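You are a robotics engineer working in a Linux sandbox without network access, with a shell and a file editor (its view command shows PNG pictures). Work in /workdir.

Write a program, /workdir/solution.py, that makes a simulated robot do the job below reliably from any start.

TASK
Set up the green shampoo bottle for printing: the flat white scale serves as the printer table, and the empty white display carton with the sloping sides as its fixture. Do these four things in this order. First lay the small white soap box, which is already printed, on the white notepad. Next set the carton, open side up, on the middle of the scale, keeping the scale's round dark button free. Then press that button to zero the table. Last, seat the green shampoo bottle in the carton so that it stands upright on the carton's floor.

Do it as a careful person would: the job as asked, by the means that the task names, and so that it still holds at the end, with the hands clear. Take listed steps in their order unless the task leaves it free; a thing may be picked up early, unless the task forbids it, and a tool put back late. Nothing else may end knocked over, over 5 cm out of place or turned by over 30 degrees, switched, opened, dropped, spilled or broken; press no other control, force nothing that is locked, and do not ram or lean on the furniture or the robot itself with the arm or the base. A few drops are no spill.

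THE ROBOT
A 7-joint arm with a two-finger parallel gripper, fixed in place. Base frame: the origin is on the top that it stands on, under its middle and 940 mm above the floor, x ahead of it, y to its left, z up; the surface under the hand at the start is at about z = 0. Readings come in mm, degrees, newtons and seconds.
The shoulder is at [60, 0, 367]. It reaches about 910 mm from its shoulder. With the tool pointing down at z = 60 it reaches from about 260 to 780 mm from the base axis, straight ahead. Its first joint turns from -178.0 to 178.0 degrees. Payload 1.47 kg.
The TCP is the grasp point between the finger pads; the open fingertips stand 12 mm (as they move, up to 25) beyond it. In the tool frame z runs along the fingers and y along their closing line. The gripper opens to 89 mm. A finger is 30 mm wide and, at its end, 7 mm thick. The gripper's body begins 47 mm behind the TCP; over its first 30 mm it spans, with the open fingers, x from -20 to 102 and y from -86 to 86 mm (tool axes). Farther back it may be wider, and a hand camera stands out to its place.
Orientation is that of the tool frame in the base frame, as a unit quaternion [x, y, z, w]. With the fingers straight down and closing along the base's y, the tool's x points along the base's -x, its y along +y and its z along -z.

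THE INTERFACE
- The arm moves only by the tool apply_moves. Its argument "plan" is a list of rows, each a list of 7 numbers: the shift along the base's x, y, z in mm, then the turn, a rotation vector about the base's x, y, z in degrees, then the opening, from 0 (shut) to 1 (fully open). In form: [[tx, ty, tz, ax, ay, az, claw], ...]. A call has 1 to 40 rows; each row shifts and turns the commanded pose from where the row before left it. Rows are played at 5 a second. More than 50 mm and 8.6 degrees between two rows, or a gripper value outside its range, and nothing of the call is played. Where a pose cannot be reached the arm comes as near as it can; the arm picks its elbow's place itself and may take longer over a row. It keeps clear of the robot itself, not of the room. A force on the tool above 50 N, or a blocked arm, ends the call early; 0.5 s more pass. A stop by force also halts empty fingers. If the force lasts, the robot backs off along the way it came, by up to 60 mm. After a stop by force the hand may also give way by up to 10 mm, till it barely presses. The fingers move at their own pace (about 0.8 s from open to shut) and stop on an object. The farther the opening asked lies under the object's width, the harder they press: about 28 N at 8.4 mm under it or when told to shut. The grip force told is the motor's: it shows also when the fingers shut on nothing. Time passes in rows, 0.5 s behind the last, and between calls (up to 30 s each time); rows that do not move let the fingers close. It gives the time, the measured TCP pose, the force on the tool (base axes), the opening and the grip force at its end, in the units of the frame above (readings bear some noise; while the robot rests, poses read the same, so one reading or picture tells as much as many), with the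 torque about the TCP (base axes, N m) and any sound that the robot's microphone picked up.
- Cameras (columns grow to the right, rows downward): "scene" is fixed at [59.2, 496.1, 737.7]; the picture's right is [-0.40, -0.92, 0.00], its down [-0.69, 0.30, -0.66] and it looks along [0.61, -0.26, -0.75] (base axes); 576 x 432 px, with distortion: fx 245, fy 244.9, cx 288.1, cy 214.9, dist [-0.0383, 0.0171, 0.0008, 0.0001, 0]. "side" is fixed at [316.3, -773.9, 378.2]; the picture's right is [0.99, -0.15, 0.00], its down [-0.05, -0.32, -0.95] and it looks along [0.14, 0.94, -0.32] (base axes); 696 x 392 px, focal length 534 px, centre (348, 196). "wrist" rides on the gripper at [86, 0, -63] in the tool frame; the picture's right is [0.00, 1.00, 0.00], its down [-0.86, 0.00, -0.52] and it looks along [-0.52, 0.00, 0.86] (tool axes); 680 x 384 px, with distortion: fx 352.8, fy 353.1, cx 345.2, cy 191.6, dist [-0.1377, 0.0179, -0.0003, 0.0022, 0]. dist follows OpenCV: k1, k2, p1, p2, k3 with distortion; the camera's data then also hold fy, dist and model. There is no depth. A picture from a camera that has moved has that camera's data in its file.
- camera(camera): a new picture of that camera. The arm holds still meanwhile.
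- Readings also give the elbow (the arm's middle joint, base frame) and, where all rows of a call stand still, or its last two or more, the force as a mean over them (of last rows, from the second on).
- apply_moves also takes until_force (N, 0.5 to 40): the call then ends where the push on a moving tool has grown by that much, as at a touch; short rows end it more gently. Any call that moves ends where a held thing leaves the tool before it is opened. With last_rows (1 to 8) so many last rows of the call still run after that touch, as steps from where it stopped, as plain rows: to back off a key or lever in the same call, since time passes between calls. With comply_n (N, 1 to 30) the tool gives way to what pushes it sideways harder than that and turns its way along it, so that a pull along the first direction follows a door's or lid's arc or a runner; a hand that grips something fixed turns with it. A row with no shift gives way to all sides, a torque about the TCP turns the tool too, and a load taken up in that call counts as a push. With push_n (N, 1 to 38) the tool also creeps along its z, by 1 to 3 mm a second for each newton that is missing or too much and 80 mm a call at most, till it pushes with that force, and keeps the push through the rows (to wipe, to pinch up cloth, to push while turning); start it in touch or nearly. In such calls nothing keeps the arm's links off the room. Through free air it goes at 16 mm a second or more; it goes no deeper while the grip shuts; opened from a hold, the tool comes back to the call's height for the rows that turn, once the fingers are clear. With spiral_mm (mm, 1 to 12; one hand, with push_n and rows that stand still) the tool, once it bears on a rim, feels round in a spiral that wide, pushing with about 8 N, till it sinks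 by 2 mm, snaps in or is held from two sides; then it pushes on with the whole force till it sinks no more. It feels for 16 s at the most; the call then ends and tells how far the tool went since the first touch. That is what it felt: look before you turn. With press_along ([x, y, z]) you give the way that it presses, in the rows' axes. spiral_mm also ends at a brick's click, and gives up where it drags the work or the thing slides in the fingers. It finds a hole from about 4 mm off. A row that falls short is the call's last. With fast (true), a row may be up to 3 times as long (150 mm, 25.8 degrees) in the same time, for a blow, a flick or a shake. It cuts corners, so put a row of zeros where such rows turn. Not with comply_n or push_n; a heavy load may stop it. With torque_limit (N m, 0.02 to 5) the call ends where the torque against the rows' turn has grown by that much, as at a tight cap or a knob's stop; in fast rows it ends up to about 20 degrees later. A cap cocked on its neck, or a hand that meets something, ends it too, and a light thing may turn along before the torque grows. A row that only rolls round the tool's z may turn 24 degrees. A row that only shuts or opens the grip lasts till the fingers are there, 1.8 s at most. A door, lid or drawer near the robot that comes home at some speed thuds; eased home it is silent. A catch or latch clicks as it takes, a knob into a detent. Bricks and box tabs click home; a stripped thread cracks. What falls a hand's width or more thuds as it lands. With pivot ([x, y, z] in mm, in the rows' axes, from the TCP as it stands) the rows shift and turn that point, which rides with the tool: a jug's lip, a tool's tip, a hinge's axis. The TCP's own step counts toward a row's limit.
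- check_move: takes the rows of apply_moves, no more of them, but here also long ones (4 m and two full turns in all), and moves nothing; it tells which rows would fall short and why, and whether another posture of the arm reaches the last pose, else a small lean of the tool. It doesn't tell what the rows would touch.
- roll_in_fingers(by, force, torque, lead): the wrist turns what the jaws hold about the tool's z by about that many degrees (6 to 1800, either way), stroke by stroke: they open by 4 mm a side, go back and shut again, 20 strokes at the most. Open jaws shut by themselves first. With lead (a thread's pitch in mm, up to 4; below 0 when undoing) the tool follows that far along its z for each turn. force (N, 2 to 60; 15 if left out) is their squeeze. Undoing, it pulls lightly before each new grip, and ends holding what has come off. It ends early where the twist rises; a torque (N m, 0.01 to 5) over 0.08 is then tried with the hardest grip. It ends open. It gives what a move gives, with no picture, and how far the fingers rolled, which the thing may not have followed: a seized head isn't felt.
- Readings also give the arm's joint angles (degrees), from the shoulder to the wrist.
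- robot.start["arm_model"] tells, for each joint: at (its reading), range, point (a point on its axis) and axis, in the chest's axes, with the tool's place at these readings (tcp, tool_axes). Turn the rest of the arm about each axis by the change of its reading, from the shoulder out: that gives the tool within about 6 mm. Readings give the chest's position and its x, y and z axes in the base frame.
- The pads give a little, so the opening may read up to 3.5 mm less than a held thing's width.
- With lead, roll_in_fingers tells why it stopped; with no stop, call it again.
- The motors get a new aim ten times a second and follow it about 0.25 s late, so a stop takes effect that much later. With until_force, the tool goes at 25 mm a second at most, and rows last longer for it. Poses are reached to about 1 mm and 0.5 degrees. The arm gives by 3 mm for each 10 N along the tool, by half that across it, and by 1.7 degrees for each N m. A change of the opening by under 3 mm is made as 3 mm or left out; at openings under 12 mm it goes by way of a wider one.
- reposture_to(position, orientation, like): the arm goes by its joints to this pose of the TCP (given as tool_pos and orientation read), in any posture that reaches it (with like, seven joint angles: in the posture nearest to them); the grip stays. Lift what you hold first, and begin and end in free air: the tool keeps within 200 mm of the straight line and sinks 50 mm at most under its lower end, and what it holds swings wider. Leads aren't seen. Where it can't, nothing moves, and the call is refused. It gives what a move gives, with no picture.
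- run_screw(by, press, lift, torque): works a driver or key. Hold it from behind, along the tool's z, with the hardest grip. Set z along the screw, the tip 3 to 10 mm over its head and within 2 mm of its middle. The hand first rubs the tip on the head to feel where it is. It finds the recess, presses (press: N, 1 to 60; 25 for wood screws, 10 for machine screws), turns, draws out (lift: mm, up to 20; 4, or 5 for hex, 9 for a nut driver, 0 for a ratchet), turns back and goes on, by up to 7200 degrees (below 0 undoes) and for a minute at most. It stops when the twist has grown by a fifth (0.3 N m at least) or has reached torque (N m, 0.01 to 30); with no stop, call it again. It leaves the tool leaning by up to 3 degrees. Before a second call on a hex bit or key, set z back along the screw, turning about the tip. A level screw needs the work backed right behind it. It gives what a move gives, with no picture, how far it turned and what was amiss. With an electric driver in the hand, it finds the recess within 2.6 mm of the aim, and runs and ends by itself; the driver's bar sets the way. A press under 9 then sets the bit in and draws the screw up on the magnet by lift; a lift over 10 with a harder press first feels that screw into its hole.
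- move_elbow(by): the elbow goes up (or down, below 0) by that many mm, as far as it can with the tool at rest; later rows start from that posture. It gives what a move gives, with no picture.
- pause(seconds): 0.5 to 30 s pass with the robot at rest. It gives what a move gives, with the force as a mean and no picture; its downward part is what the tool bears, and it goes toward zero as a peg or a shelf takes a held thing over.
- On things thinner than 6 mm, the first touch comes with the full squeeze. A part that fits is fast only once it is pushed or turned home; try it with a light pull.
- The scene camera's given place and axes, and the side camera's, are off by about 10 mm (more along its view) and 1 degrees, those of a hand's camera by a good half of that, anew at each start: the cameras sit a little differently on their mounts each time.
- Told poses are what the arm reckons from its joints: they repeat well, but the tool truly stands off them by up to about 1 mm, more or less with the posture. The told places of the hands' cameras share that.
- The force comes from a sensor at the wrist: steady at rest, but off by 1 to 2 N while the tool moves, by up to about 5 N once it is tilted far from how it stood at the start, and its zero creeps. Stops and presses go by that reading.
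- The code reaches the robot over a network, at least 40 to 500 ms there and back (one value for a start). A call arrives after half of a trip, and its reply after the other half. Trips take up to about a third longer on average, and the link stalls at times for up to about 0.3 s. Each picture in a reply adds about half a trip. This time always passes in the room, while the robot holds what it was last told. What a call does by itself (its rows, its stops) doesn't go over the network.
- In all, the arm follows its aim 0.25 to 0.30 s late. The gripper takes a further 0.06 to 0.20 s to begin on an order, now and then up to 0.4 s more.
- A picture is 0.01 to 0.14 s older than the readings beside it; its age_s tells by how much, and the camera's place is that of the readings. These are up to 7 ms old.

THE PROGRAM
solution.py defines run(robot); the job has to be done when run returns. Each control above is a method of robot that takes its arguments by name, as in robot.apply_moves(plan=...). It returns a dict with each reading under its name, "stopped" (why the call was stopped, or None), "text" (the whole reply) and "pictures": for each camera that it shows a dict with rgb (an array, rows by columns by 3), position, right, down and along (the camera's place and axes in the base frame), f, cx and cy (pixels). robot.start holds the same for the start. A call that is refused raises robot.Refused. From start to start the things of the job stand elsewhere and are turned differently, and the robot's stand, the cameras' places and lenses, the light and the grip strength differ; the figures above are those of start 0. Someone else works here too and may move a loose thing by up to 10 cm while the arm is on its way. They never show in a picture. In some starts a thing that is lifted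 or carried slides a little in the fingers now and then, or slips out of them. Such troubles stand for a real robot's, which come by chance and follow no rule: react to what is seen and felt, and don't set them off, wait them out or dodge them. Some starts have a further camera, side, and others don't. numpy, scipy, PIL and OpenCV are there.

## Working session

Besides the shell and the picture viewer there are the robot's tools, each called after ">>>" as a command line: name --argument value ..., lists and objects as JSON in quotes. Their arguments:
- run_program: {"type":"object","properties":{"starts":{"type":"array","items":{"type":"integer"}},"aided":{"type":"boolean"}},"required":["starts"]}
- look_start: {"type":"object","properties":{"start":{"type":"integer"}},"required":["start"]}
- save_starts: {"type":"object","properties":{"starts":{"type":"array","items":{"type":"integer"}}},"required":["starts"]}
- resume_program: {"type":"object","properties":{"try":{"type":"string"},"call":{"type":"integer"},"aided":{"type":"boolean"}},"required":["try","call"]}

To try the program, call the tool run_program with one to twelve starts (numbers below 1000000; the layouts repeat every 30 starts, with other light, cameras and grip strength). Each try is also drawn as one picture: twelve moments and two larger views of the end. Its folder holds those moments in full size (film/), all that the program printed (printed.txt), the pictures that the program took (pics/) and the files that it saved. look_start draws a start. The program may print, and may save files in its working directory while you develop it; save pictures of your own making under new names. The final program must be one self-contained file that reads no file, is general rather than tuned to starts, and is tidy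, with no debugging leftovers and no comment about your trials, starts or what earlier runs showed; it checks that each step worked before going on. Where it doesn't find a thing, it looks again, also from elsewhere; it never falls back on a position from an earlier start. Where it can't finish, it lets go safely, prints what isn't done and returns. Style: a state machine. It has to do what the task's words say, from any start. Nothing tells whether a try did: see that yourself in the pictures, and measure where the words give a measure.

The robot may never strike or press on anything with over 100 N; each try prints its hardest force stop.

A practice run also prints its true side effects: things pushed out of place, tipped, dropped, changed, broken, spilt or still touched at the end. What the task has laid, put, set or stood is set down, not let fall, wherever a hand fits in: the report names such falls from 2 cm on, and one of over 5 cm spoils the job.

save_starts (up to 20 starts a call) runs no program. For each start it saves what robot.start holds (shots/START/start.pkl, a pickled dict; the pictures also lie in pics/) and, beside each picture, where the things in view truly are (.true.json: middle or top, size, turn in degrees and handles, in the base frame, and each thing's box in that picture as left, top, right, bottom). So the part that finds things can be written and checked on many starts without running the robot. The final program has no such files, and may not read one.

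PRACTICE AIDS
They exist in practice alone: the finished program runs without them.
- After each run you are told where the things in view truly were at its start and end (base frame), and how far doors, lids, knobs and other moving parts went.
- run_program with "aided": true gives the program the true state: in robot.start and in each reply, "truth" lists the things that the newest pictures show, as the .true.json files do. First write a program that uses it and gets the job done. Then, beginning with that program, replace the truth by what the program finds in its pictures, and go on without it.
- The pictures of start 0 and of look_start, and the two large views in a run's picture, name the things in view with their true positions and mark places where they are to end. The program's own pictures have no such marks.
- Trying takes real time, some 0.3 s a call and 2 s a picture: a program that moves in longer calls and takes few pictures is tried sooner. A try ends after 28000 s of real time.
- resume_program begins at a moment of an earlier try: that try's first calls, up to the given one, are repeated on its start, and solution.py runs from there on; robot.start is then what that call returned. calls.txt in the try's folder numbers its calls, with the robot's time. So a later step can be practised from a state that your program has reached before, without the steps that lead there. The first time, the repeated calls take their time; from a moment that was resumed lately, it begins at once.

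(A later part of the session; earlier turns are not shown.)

View /workdir/dev/m1.png

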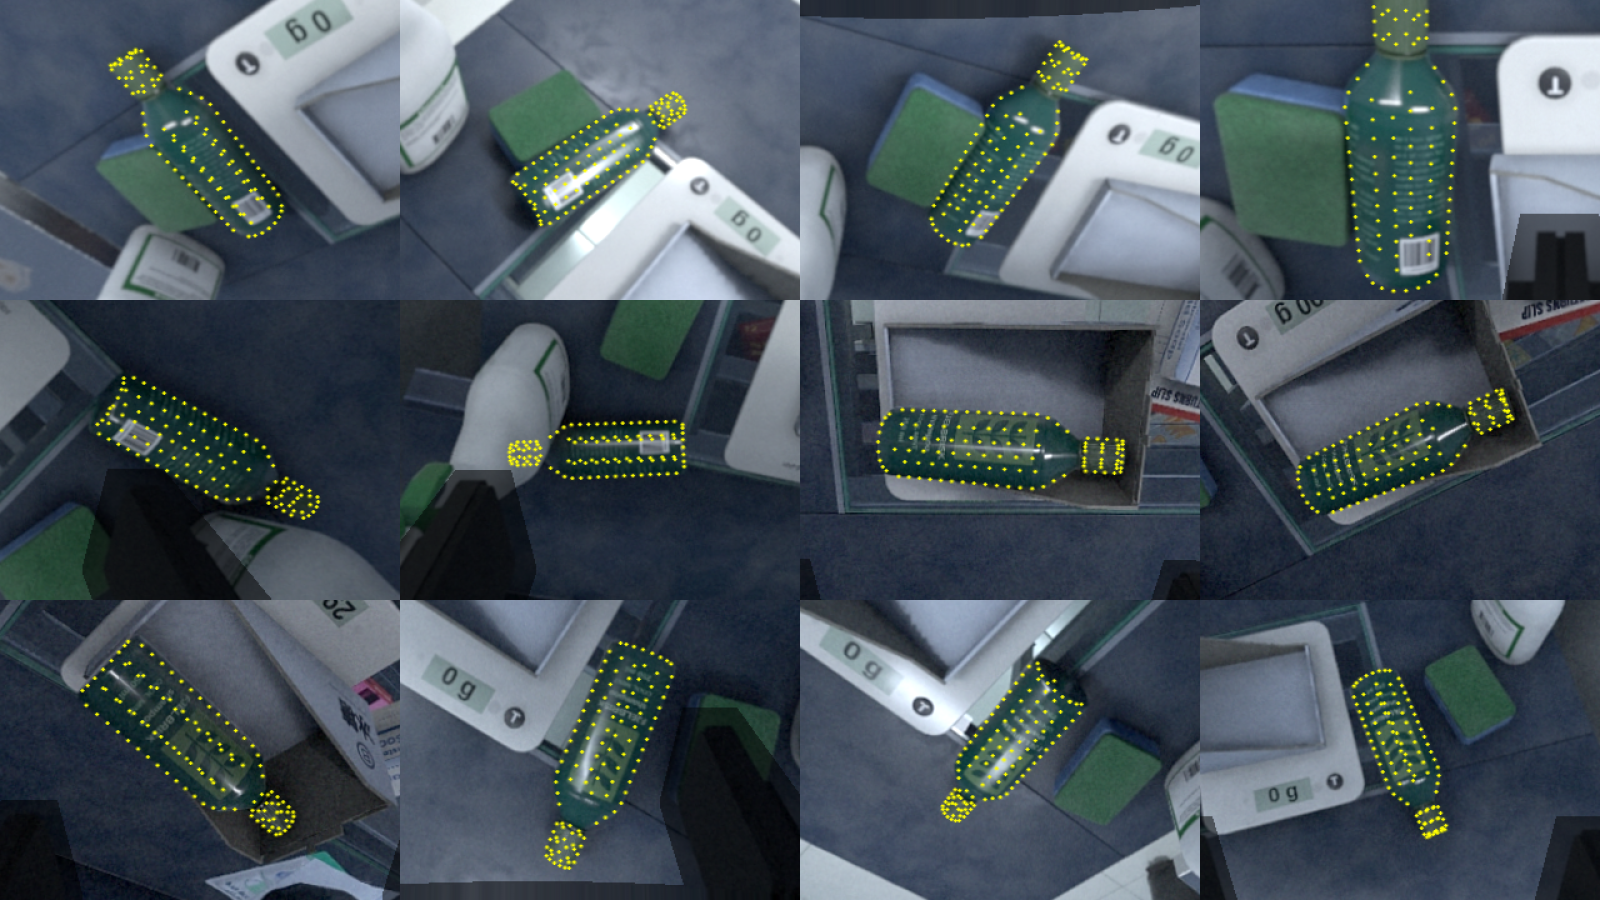

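```bash
cd /workdir && wc -l parts/* && cat parts/1_head.py parts/2_shapes.py
```

```text
  129 parts/1_head.py
  294 parts/2_shapes.py
  258 parts/3_arm.py
  396 parts/4_vision.py
  213 parts/5_plan.py
  371 parts/6_job.py
 1661 total
"""Set up the shampoo bottle for printing.

Soap box onto the notepad, carton onto the scale, zero the scale, bottle into the carton.
Things are found by fitting their shapes to pictures of the wrist camera, and every move is
simulated against a model of what was seen before it is made. Units: mm, degrees, newtons.
"""
from collections import Counter
from dataclasses import dataclass
from enum import Enum, auto
from functools import cache
from itertools import product

import cv2
import numpy as np
from scipy.ndimage import maximum_filter1d
from scipy.optimize import least_squares, linprog
from scipy.spatial.transform import Rotation


class Setback(Exception):
    """A step did not go as meant; the state machine decides what follows."""


# ---------------------------------------------------------------- geometry

def frame(position=(0, 0, 0), yaw=0.0, pitch=0.0, roll=0.0):
    pose = np.eye(4)
    pose[:3, :3] = Rotation.from_euler("ZYX", [yaw, pitch, roll], degrees=True).as_matrix()
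    pose[:3, 3] = position
    return pose


def hand(position, heading, tilt=0.0):
    """Tool pose with the camera side toward `heading`, the fingers leaning that way by `tilt`."""
    return frame(position, heading, -tilt, 180.0)


def shifted(pose, by):
    moved = pose.copy()
    moved[..., :3, 3] += by
    return moved


def transform(pose, points):
    """Points (n, 3) in the frame of one pose, or of each of many."""
    return np.asarray(points, float) @ np.swapaxes(pose[..., :3, :3], -1, -2) + pose[..., None, :3, 3]


def local(pose, points):
    return (np.asarray(points, float) - pose[:3, 3]) @ pose[:3, :3]


def bearing(vector):
    return np.degrees(np.arctan2(vector[..., 1], vector[..., 0]))


def wrap(angle):
    return (angle + 180.0) % 360.0 - 180.0


def unit(vector):
    return vector / np.maximum(np.linalg.norm(vector, axis=-1, keepdims=True), 1e-9)


def angle_between(a, b):
    return np.degrees(np.arccos(np.clip(unit(a) @ unit(b), -1.0, 1.0)))


def step_between(a, b):
    """Shift and rotation vector, in base axes, from pose a to pose b."""
    turn = Rotation.from_matrix(b[:3, :3] @ a[:3, :3].T).as_rotvec(degrees=True)
    return b[:3, 3] - a[:3, 3], turn


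def apart(a, b):
    """Distance and angle between two poses."""
    return tuple(float(np.linalg.norm(part)) for part in step_between(a, b))


def partway(a, b, share):
    """The pose at a share of the way from pose a to pose b."""
    shift, turn = step_between(a, b)
    pose = shifted(a, share * shift)
    pose[:3, :3] = Rotation.from_rotvec(share * turn, degrees=True).as_matrix() @ pose[:3, :3]
    return pose


def resample(poses, mm, degrees):
    """The way through `poses` in even steps no longer than mm and degrees, without its start."""
    spans = [max(d / mm, a / degrees, 1e-6) for d, a in map(apart, poses[:-1], poses[1:])]
    marks = np.r_[0.0, np.cumsum(spans)]
    way = []
    for mark in np.linspace(0.0, marks[-1], int(np.ceil(marks[-1])) + 1)[1:]:
        i = min(np.searchsorted(marks, mark) - 1, len(spans) - 1)
        way.append(partway(poses[i], poses[i + 1], (mark - marks[i]) / spans[i]))
    return np.array(way)


@dataclass
class Box:
    """A solid: an oriented box, grown by `radius` on every side."""
    pose: np.ndarray
    half: np.ndarray
    radius: float = 0.0

    @classmethod
    def between(cls, low, high, radius=0.0):
        low, high = np.array(low, float), np.array(high, float)
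        return cls(frame((low + high) / 2), (high - low) / 2 - radius, radius)

    def placed(self, pose, margin=0.0):
        return Box(pose @ self.pose, self.half, self.radius + margin)

    def distance(self, points):
        beyond = np.abs(local(self.pose, points)) - self.half
        outside = np.linalg.norm(np.maximum(beyond, 0.0), axis=-1)
        return outside + np.minimum(beyond.max(axis=-1), 0.0) - self.radius


def hidden_by(solids, eye, points, slack=5.0):
    """Which points lie more than `slack` behind one of the solids, as seen from `eye`."""
    inverse = np.linalg.inv([solid.pose for solid in solids])
    half = np.array([solid.half + 0.8 * solid.radius for solid in solids])[:, None]
    start = transform(inverse, [eye])
    ray = unit(transform(inverse, points) - start)
    ray[np.abs(ray) < 1e-6] = 1e-6
    one, other = (-half - start) / ray, (half - start) / ray
    enter, leave = np.minimum(one, other).max(axis=-1), np.maximum(one, other).min(axis=-1)
    return ((enter < leave) & (leave > 0) & (enter < np.linalg.norm(points - eye, axis=-1) - slack)).any(axis=0)


# ---------------------------------------------------------------- the things

@dataclass
class Cue:
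    """Points on a thing that should show as edges (x, y, z and a direction) or in a tint (x, y, z)."""
    kind: str
    weight: float
    points: np.ndarray


@dataclass
class Grasp:
    """A way to hold a thing: the tool's pose in the thing's frame."""
    pose: np.ndarray
    width: float
    opening: float
    cost: float

    @property
    def release(self):
        """The opening that lets go of it."""
        return min(self.width + 24.0, self.opening)


def trace(corners, step=9.0, closed=True):
    """Edge points along the line through the corners."""
    corners = np.array(corners, float)
    points = []
    for a, b in zip(corners, np.roll(corners, -1, axis=0) if closed else corners[1:]):
        count = max(round(np.linalg.norm(b - a) / step), 1)
        points += [(*(a + (i + 0.5) / count * (b - a)), *unit(b - a)) for i in range(count)]
    return np.array(points)


def rectangle(centre, width, depth, radius=0.0, step=9.0):
    corners = []
    for quarter, (i, j) in enumerate(((1, 1), (-1, 1), (-1, -1), (1, -1))):
        for angle in np.radians(90 * quarter + np.linspace(0, 90, 4 if radius else 1)):
            corners.append((i * (width / 2 - radius) + radius * np.cos(angle),
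                            j * (depth / 2 - radius) + radius * np.sin(angle), 0.0))
    return trace(np.add(corners, centre), step)


def circle(centre, radius, count=12):
    angles = np.linspace(0, 2 * np.pi, count, endpoint=False)
    outward = np.c_[np.cos(angles), np.sin(angles), np.zeros(count)]
    return np.c_[centre + radius * outward, np.cross((0, 0, 1), outward)]


def lattice(xs, ys, zs):
    return np.array([(x, y, z) for x in xs for y in ys for z in zs], float)


def block(size):
    return Box.between((-size[0] / 2, -size[1] / 2, 0), (size[0] / 2, size[1] / 2, size[2]))


def pinch(spot, heading, tilt, width, opening, cost=0.0):
    """A grasp whose finger pads lie over `spot` and reach down as far as it."""
    lean = np.radians(tilt)
    above = tip_length(width) * np.cos(lean) + FINGER_HALF_WIDTH * abs(np.sin(lean))
    pose = hand(np.add(spot, (0, 0, above)), heading, tilt)
    pads = (tip_length(width) - 15.0) * pose[:3, 2] * (1, 1, 0)
    return Grasp(shifted(pose, -pads), width, opening, cost + 0.2 * abs(tilt))


class Shape:
    """A kind of thing, in its own frame: the origin under its middle, z up."""
    name = ""
    size = (0.0, 0.0, 0.0)
    solids = ()
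    marks = ()                  # its cues
    floor = 0.0                 # the height at which it bears other things
    balance = (0.0, 0.0)        # where its weight acts
    rests_on = ()               # the things that it may be found on
    support = None              # the thing that the job puts it on
    flat = False                # whether the fingers may work right above it
    wariness = 4.0              # extra room that the arm leaves round it
    yaws = range(0, 360, 5)     # the turns that a search tries
    postures = (np.eye(4),)     # how it may lie before it is turned
    convincing = 0.4            # the least match that counts as having found it
    touch = 4.0                 # the force that tells that it has been set down
    sag = 14.0                  # how far it may sink in the fingers on its way

    def __str__(self):
        return self.name

    def form(self, pose):
        """The shape that describes the thing best when it has this pose."""
        return self

    def cues(self, eye):
        """What the thing shows to a camera at `eye`, before anything is hidden."""
        return self.marks

    def grasps(self):
        """The ways to hold it."""
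        raise NotImplementedError

    def seats(self):
        """Good poses for it in its support's frame, each with a cost."""
        raise NotImplementedError

    def misfit(self, seat):
        """How badly it sits at a pose in its support's frame; up to 1 is well."""
        raise NotImplementedError

    def hidden(self, eye, points):
        """Which of its own points the thing hides from `eye`."""
        return hidden_by(self.solids, eye, points)

    def corners(self):
        x, y, z = self.size
        return lattice((-x / 2, x / 2), (-y / 2, y / 2), (0, z))

    def middle(self, pose):
        return transform(pose, [(0, 0, self.size[2] / 2)])[0]


class Scale(Shape):
    name, size, floor, flat = "scale", (170.0, 220.0, 18.0), 18.0, True
    solids = (block(size),)
    yaws = range(0, 360, 3)
    convincing = 0.45
    pan = (0.0, 18.0, 18.0)
    button, button_radius = (55.0, -86.0, 21.0), 8.8
    display, display_size = (0.0, -86.0, 18.0), (61.5, 23.5)
    marks = (Cue("edge", 0.6, rectangle((0, 0, 16), 170, 220, 22, step=12)),
             Cue("edge", 0.25, rectangle(display, *display_size, step=7)),
             Cue("edge", 0.15, circle(np.subtract(button, (0, 0, 1.5)), button_radius)))


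class Notepad(Shape):
    name, size, floor, flat = "notepad", (105.0, 148.0, 6.0), 6.0, True
    solids = (block(size),)
    yaws = range(0, 360, 4)
    convincing = 0.45
    marks = (Cue("edge", 0.65, rectangle((0, 0, 5), 105, 148)),
             Cue("red", 0.35, lattice(np.linspace(-46, 46, 12), [70], [6])))


SCALE, NOTEPAD = Scale(), Notepad()


class Soap(Shape):
    name, size = "soap box", (92.0, 62.0, 34.0)
    solids = (block(size),)
    rests_on, support = (SCALE, NOTEPAD), NOTEPAD
    yaws = range(0, 360, 6)
    touch = 10.0
    balls = np.c_[lattice((-38, -13, 13, 38), (-23, 0, 23), (8, 26)), np.full(24, 8.0)]
    marks = (Cue("edge", 0.5, rectangle((0, 0, 32.5), 90, 59.5, step=6)),
             Cue("edge", 0.2, rectangle((0, 0, 1), 90, 59.5)),
             Cue("edge", 0.1, trace([(-42, -18, 34), (42, -18, 34)], closed=False)),
             Cue("blue", 0.2, np.r_[lattice(np.linspace(-40, 40, 9), (-20, -26), [34]),
                                    lattice(np.linspace(-28, 28, 9), [-2], [34])]))

    def grasps(self):
        return [pinch((0, 0, 7), heading, tilt, 62.0, FULL_OPENING)
                for heading in (0, 180) for tilt in (0, -15, 15, -30, 30, -45, 45)]

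    def margin(self, seat):
        """How far inside the notepad's edges it lies."""
        return (np.array(NOTEPAD.size[:2]) / 2 - np.abs(transform(seat, self.corners())[:, :2])).min()

    def seats(self):
        seats = [frame((x, y, NOTEPAD.floor), yaw) for yaw in range(0, 360, 15)
                 for x, y in ((0, 0), (0, 16), (0, -16), (10, 0), (-10, 0))]
        return [(seat, np.hypot(*seat[:2, 3]) + 2 * max(20 - self.margin(seat), 0))
                for seat in seats if self.margin(seat) > 4]

    def misfit(self, seat):
        return 1.0 - self.margin(seat) / 6.0


class Carton(Shape):
    name, size, floor, balance = "carton", (122.0, 182.0, 95.0), 3.0, (0.0, 22.0)
    rests_on, support = (SCALE, NOTEPAD), SCALE
    yaws = range(0, 360, 4)
    sag = 23.0
    outline = block(size)
    rim = ((-89.5, -60.0, 56.0, 89.5), (16.5, 22.0, 93.5, 94.5))     # a side wall's height along y

    def __init__(self):
        self.solids = [Box.between((-61, -91, 0), (61, 91, self.floor)),
                       Box.between((-61, 88, 0), (61, 91, 96)), Box.between((-61, -91, 0), (61, -88, 18))]
        for x in (-59.5, 59.5):
            slope = frame((x, -60, 22), roll=31.8)
            self.solids += [Box.between((x - 1.5, -91, 0), (x + 1.5, 91, 20)),
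                            Box.between((x - 1.5, 56, 0), (x + 1.5, 91, 94)),
                            Box.between((-1.5, 0, -24), (1.5, 136, 0)).placed(slope),
                            Box.between((-1.5, 72, -62), (1.5, 136, 0)).placed(slope)]
        spots = [(x, y) for x in (-55, 55) for y in np.linspace(-85, 85, 8)]
        spots += [(x, y) for x in (-33, -11, 11, 33) for y in (-85, 85)]
        self.balls = np.array([(x, y, z, 7) for x, y in spots
                               for z in np.linspace(7, np.interp(y, *self.rim) - 6, 3)])
        side = np.transpose(self.rim)
        rim = [(59.5, y, z) for y, z in side] + [(-59.5, y, z) for y, z in side[::-1]]
        self.marks = (Cue("edge", 0.65, trace(rim)), Cue("edge", 0.35, rectangle((0, 0, 2), 119, 179, step=12)))

    def hidden(self, eye, points):
        return hidden_by(self.solids, eye, points, 12.0)

    def grasps(self):
        walls = [((x, 89.5, 62), (0, 180), abs(x) / 10) for x in (0, -25, 25)]
        walls += [((x, y, z), (-90, 90), cost) for x in (-59.5, 59.5) for y, z, cost in ((62, 60, 1), (25, 44, 2))]
        return [pinch(spot, heading, tilt, 3.0, 40.0, cost) for spot, headings, cost in walls
                for heading in headings for tilt in (0, -15, 15, -30, 30, -45, 45)]

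    def seats(self):
        return [(frame(SCALE.pan, yaw + off), 3.0 * abs(off)) for yaw in (90, -90) for off in (0, 10, -10)]

    def misfit(self, seat):
        beside = self.outline.distance(local(seat, SCALE.button) * (1, 1, 0)) - SCALE.button_radius
        return max(np.linalg.norm(seat[:3, 3] - SCALE.pan) / 9.0, 1.0 + (15.0 - beside) / 10.0)


SOAP, CARTON = Soap(), Carton()


def flanks(eye, profile, step=6.0):
    """Edge points of a round thing's two sides as they are seen from `eye`; the profile lists (radius, z)."""
    spread = np.degrees(np.arccos(min(profile[0][0] / max(np.hypot(eye[0], eye[1]), 1.0), 1.0)))
    sides = [transform(frame(yaw=bearing(eye) + turn), [(radius, 0, z) for radius, z in profile])
             for turn in (spread, -spread)]
    return np.concatenate([trace(side, step, closed=False) for side in sides])


class Bottle(Shape):
    name, size, wariness = "shampoo bottle", (58.0, 45.0, 182.0), 8.0
    solids = (Box.between((-29, -29, -20), (29, 29, 146), 26.0), Box.between((-12, -12, 120), (12, 12, 184), 9.0))
    rests_on, support = (SCALE, NOTEPAD, CARTON), CARTON
    yaws = (0,)
    touch = 6.0
    balls = np.r_[np.c_[circle((0, 0, 9), 20, 8)[:, :3], np.full(8, 9.0)],
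                  [(0, 0, z, 29) for z in (30, 52, 74, 96, 118)]]
    top = circle((0, 0, 181.5), 11.8, 16)
    marks = (Cue("olive", 0.3, np.concatenate([circle((0, 0, z), 8.5, 6)[:, :3] for z in (156, 168, 179)])),
             Cue("green", 0.2, np.concatenate([circle((0, 0, z), 18, 4)[:, :3] for z in range(20, 130, 15)])))

    def form(self, pose):
        return FALLEN_BOTTLE if pose[2, 2] < 0.94 else BOTTLE

    def cues(self, eye):
        return (Cue("edge", 0.5, np.r_[self.top, flanks(eye, ((12, 151), (12, 181)))]), *self.marks)

    def hidden(self, eye, points):
        return np.zeros(len(points), bool)

    def grasps(self):
        return [pinch((0, 0, 151), heading, tilt, 24.0, 58.0, 10.0 * (tilt < 0))
                for heading in np.arange(0, 360, 7.5) for tilt in (0, 15, 30, 45, 60, 70, -15, -30, -45)]

    def seats(self):
        return [(frame((0, 0, CARTON.floor), yaw), 0.0) for yaw in range(0, 360, 15)]

    def misfit(self, seat):
        return np.abs(seat[:2, 3] / (22.0, 35.0)).max()


class FallenBottle(Bottle):
    """The shampoo bottle when it lies or leans somewhere after a slip."""
    yaws = range(0, 360, 8)
    postures = tuple(frame((0, 0, height), pitch=tilt) @ frame((0, 0, -91))
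                     for height, tilt in ((23, 90), (42, 87), (66, 76), (85, 55), (100, 35)))
    body = np.concatenate([circle((0, 0, z), 16, 4)[:, :3] for z in range(12, 130, 12)])

    def cues(self, eye):
        ends = np.r_[circle((0, 0, 2), 24, 20), self.top]
        return (Cue("edge", 0.3, flanks(eye, ((27, 6), (28, 124), (14, 146)), 9.0)),
                Cue("edge", 0.15, flanks(eye, ((12, 154), (12, 181)))),
                Cue("edge", 0.15, ends[unit(ends[:, :2]) @ unit(eye[:2]) > 0.3]),
                Cue("olive", 0.2, self.marks[0].points), Cue("green", 0.2, self.body))


class Sprayer(Shape):
    """The tall spray bottle. It is looked for only so that the arm keeps away from it."""
    name, size, wariness = "spray bottle", (111.0, 58.0, 270.0), 14.0
    solids = (Box.between((-56, -30, -20), (56, 30, 200), 24.0), Box.between((-72, -20, 180), (72, 20, 274), 12.0))
    yaws = range(0, 360, 10)
    convincing = 0.55
    marks = (Cue("edge", 0.25, rectangle((0, 0, 3), 104, 56, 24)),
             Cue("dark", 0.15, rectangle((0, 0, 0), 130, 80, 36, step=20)[:, :3]),
             Cue("white", 0.25, np.r_[lattice((-40, 0, 40), (-14, 14), (24, 64, 104)),
                                      lattice((-45, -25, -5, 15), (-5, 5), [258])]),
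             Cue("deep green", 0.35, np.r_[lattice((-8, 8), (-8, 8), (198, 208)), lattice([-64], (-3, 3), [254])]))

    def hidden(self, eye, points):
        return (points[:, 2] < 10) & hidden_by(self.solids[:1], eye, points, 15.0)


BOTTLE, FALLEN_BOTTLE, SPRAYER = Bottle(), FallenBottle(), Sprayer()
```

```bash
cd /workdir && cat parts/3_arm.py
```

```text
# ---------------------------------------------------------------- the arm and the room

FULL_OPENING = 89.0
FINGER_HALF_WIDTH = 15.0
PANEL_HEIGHT = 383.0
CLUTTER_HEIGHT = 34.0       # low things are not looked for, but passed over
COUNTER = Box.between((-2000, -2000, -100), (2000, 2000, 0))
CLUTTER = Box.between((-2000, -2000, -100), (2000, 2000, CLUTTER_HEIGHT))
PANEL_AND_WALL = [Box.between((0, -2000, -100), (500, 2000, PANEL_HEIGHT + 10)),
                  Box.between((20, -2000, -100), (500, 2000, 2000))]
STAND = [Box.between((-142, -130, 60), (142, 220, 102)),
         Box.between((-125, -125, -125), (125, 125, 125), 125.0),
         Box.between((-5, -65, 0), (125, 65, 430), 65.0),
         Box.between((-135, 140, 0), (-75, 200, 1100), 30.0)]


def tip_length(opening):
    """How far the fingertips stand beyond the TCP; they swing on links."""
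    return np.sqrt(55.0 ** 2 - (opening / 2 - 8.6) ** 2) - 29.7


def mirrored(balls):
    return np.array(balls + [(x, -y, z, r) for x, y, z, r in balls if y], float)


def finger_balls(opening):
    """Balls (x, y, z, radius) in the tool frame that cover the fingers."""
    tip, inner = tip_length(opening), opening / 2
    return mirrored([(x, inner + 3.5, tip - back, 4) for x in (-11, 0, 11) for back in (4, 14, 24)]
                    + [(x, inner + 8, tip - back, 8) for x in (-7, 7) for back in (24, 38)]
                    + [(x, inner + 13, tip - 52, 12) for x in (-5, 5)])


def body_balls(opening):
    """Balls that cover the rest of the hand, with its camera."""
    return mirrored([(-14, 40, -57, 14), (14, 40, -57, 14), (0, opening / 2 + 28, tip_length(opening) - 65, 15),
                     (0, 44 + opening / 3, -48 - opening / 4, 14), (0, 28, -72, 27), (0, 20, -105, 36),
                     (0, 15, -140, 40), (0, 0, -72, 27), (0, 0, -175, 48), (0, 0, -240, 50),
                     (-44, 0, -100, 30), (88, 0, -78, 25), (55, 0, -108, 14)])


def hand_balls(opening):
    return np.r_[finger_balls(opening), body_balls(opening)]


def placed_balls(poses, balls):
    centres = transform(poses, balls[:, :3])
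    return np.concatenate([centres, np.broadcast_to(balls[:, 3:], centres.shape[:-1] + (1,))], axis=-1)


def gaps_to(balls, solids):
    """For each solid, the least gap between it and each set of balls (..., n, 4)."""
    return np.array([(solid.distance(balls[..., :3]) - balls[..., 3]).min(axis=-1) for solid in solids])


def clearance(balls, solids):
    return gaps_to(balls, solids).min(axis=0)


class Arm:
    """Kinematics from the robot's own arm model, for many postures at a time."""

    def __init__(self, start):
        model, chest = start["arm_model"], np.array(start["chest position"])
        self.home, self.limits = np.array(model["at"]), np.array(model["range"])
        self.points, self.axes = np.array(model["point"]) + chest, unit(np.array(model["axis"]))
        self.tool = frame(np.array(model["tcp"]) + chest)
        self.tool[:3, :3] = Rotation.from_matrix(np.array(model["tool_axes"]).T).as_matrix()
        self.base = self.points[0] * (1, 1, 0)

    def outlook(self, radius, height, tilt, heading):
        """A tool pose that faces away from the base."""
        return hand(transform(frame(self.base, heading), [(radius, 0, height)])[0], heading, tilt)

    def forward(self, joints):
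        """Tool poses, and a point on and the direction of each joint's axis."""
        chain, points, axes = np.tile(np.eye(4), (len(joints), 1, 1)), [], []
        for point, axis, angle in zip(self.points, self.axes, (joints - self.home).T):
            turn = chain[:, :3, :3]
            points.append(turn @ point + chain[:, :3, 3])
            axes.append(turn @ axis)
            turn = turn @ Rotation.from_rotvec(angle[:, None] * axis, degrees=True).as_matrix()
            chain[:, :3, :3], chain[:, :3, 3] = turn, points[-1] - turn @ point
        return chain @ self.tool, np.stack(points, axis=1), np.stack(axes, axis=1)

    def _approach(self, joints, goals, free, rounds):
        """Least joint motion toward the goals, which is how the controller moves."""
        for _ in range(rounds):
            poses, points, axes = self.forward(joints)
            turn = Rotation.from_matrix(goals[:, :3, :3] @ poses[:, :3, :3].transpose(0, 2, 1))
            error = np.c_[(goals[:, :3, 3] - poses[:, :3, 3]) / 300, turn.as_rotvec()]
            effect = np.concatenate([np.cross(axes, poses[:, None, :3, 3] - points) / 300, axes], axis=2)
            effect = effect * np.array(free)[:, None]
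            square = effect.transpose(0, 2, 1) @ effect + 2e-4 * np.eye(6)
            change = (effect @ np.linalg.solve(square, error[..., None]))[..., 0]
            joints = joints + np.degrees(change / np.maximum(1, np.abs(change).max(axis=1) / 0.35)[:, None])
        return joints, np.abs(error).max(axis=1) < 0.006

    def posture(self, poses):
        """Elbow-up postures for the poses, and how many degrees each has to spare (< 0: no good)."""
        joints = np.tile([0.0, 10, 0, 100, 0, 60, 0], (len(poses), 1))
        joints[:, 0] = bearing(poses[:, :3, 3] - 247 * poses[:, :3, 2] - self.base)
        joints[:, 6] = wrap(joints[:, 0] - bearing(poses[:, :3, 1]) - 90)
        joints, reached = self._approach(joints, poses, (1, 1, 0, 1, 1, 1, 1), 25)
        joints[:, 6] = wrap(joints[:, 6])
        return joints, np.where(reached, self.spare(joints), -99.0)

    def track(self, joints, poses):
        """The postures that the controller passes through along the poses, and their spare."""
        joints, way, spare = np.array([joints], float), [], []
        for pose in poses:
            joints, reached = self._approach(joints, pose[None], (1,) * 7, 3)
            way.append(joints[0])
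            spare.append(self.spare(joints)[0] if reached[0] else -99.0)
        return np.array(way), np.array(spare)

    def spare(self, joints):
        """Degrees left to the joints' ends, to a stretched elbow and to a straight wrist."""
        low, high = self.limits[:, 0] + 2.0, self.limits[:, 1] - 2.0
        low[3], low[5] = 30.0, 8.0
        return np.minimum(joints - low, high - joints).min(axis=-1)

    def link_balls(self, joints):
        """Balls that cover the forearm and the wrist."""
        _, points, axes = self.forward(joints)
        elbow, wrist, side = points[:, 3], points[:, 4], axes[:, 5]
        balls = [(elbow, 85), (0.65 * elbow + 0.35 * wrist, 70), (0.3 * elbow + 0.7 * wrist, 70),
                 (wrist, 55), (wrist + 60 * side, 50), (wrist - 60 * side, 50)]
        return np.stack([np.c_[centre, np.full(len(joints), r)] for centre, r in balls], axis=1)


class Room:
    """What has been seen so far: the pose of each thing and of the counter's back panel."""

    def __init__(self):
        self.poses = {}
        self.panel = None

    def __getitem__(self, shape):
        return self.poses[shape]

    def __contains__(self, shape):
        return shape in self.poses

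    def screens(self, shape):
        """The solids that may stand between the camera and the thing."""
        return STAND + [solid.placed(pose) for other, pose in self.poses.items() if other is not shape
                        for solid in other.solids]

    def ground(self):
        return [COUNTER] + [shape.solids[0].placed(pose) for shape, pose in self.poses.items() if shape.flat]

    def obstacles(self, but=None):
        solids = [solid.placed(pose, shape.wariness) for shape, pose in self.poses.items()
                  if shape is not but and not shape.flat for solid in shape.solids]
        if self.panel is not None:
            solids += [solid.placed(self.panel, 3.0) for solid in PANEL_AND_WALL]
        return solids

    def misfit(self, shape):
        return shape.misfit(np.linalg.inv(self[shape.support]) @ self[shape])

    def settled(self, shape, pose, slack=0.0):
        """The pose in which the thing would rest there, with its weight lowest.

        What it overlaps by less than `slack` is taken to lie beside it."""
        upright = frame((*pose[:2, 3], 0.0), bearing(pose[:3, 0]))
        spread = np.linspace(-0.48, 0.48, 16)
        sole = lattice(spread * shape.size[0], spread * shape.size[1], [0])
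        heights = np.zeros(len(sole))
        for other in shape.rests_on:
            if other in self:
                spots = local(self[other], transform(upright, sole))
                over = (np.abs(spots[:, :2]) < np.array(other.size[:2]) / 2 - slack).all(axis=1)
                heights[over] = np.maximum(heights[over], self[other][2, 3] + other.floor)
        plane = linprog((*shape.balance, 1), A_ub=-(sole + (0, 0, 1)), b_ub=-heights, bounds=(None, None)).x
        pitch, roll = np.degrees(np.arctan(plane[:2]))
        return upright @ frame((0, 0, plane[2]), 0.0, -pitch, roll)


class Mover:
    """Drives the arm along poses and keeps count of where it was told to be."""

    def __init__(self, robot):
        self.robot, self.reading = robot, robot.start
        self.aim = self.pose
        self.grip = self.opening

    @property
    def pose(self):
        pose = frame(self.reading["tool_pos"])
        pose[:3, :3] = Rotation.from_quat(self.reading["orientation"]).as_matrix()
        return pose

    @property
    def joints(self):
        return np.array(self.reading["joint angles"], float)

    @property
    def opening(self):
        return float(np.clip(self.reading["opening"], 0.0, FULL_OPENING))

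    def _rows(self, poses):
        claw = float(self.grip / FULL_OPENING)
        return [[*map(float, np.concatenate(step_between(a, b))), claw]
                for a, b in zip([self.aim, *poses[:-1]], poses)]

    def allows(self, poses):
        """Whether the controller would go through the poses without falling short."""
        way = resample([self.aim, *poses], 30.0, 8.0)
        way = way[np.unique(np.linspace(0, len(way) - 1, 40).round().astype(int))]
        return "fall short" not in self.robot.check_move(plan=self._rows(way))["text"]

    def follow(self, poses, mm=40.0, degrees=7.0, **options):
        """Go through the poses at mm and degrees a row. Returns why it stopped early, or None."""
        way = [*resample([self.aim, *poses], mm, degrees), poses[-1]]
        for first in range(0, len(way), 40):
            part = way[first:first + 40]
            self.reading = self.robot.apply_moves(plan=self._rows(part), **options)
            distance, angle = apart(self.pose, part[-1])
            if self.reading["stopped"] or distance > 8.0 or angle > 4.0:
                self.aim = self.pose
                return self.reading["stopped"] or "the arm fell short"
            self.aim = part[-1]
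        return None

    def go(self, poses, **options):
        stopped = self.follow(poses, **options)
        if stopped:
            raise Setback(stopped)

        self.grip = opening
        self.reading = self.robot.apply_moves(plan=self._rows([self.aim, self.aim]))
        if self.reading["stopped"]:
            self.aim = self.pose

    def take_posture(self, joints):
        """Bring the arm to the posture nearest to `joints` that keeps the tool where it is."""
        try:
            self.reading = self.robot.reposture_to(
                position=self.aim[:3, 3].tolist(), like=joints.tolist(),
                orientation=Rotation.from_matrix(self.aim[:3, :3]).as_quat().tolist())
        except self.robot.Refused:
            self.raise_elbow()
        if self.reading["stopped"]:
            self.aim = self.pose

    def raise_elbow(self):
        try:
            self.reading = self.robot.move_elbow(by=200)
        except self.robot.Refused:
            pass

    def picture(self):
        return self.robot.camera(camera="wrist")["pictures"]["wrist"]
```

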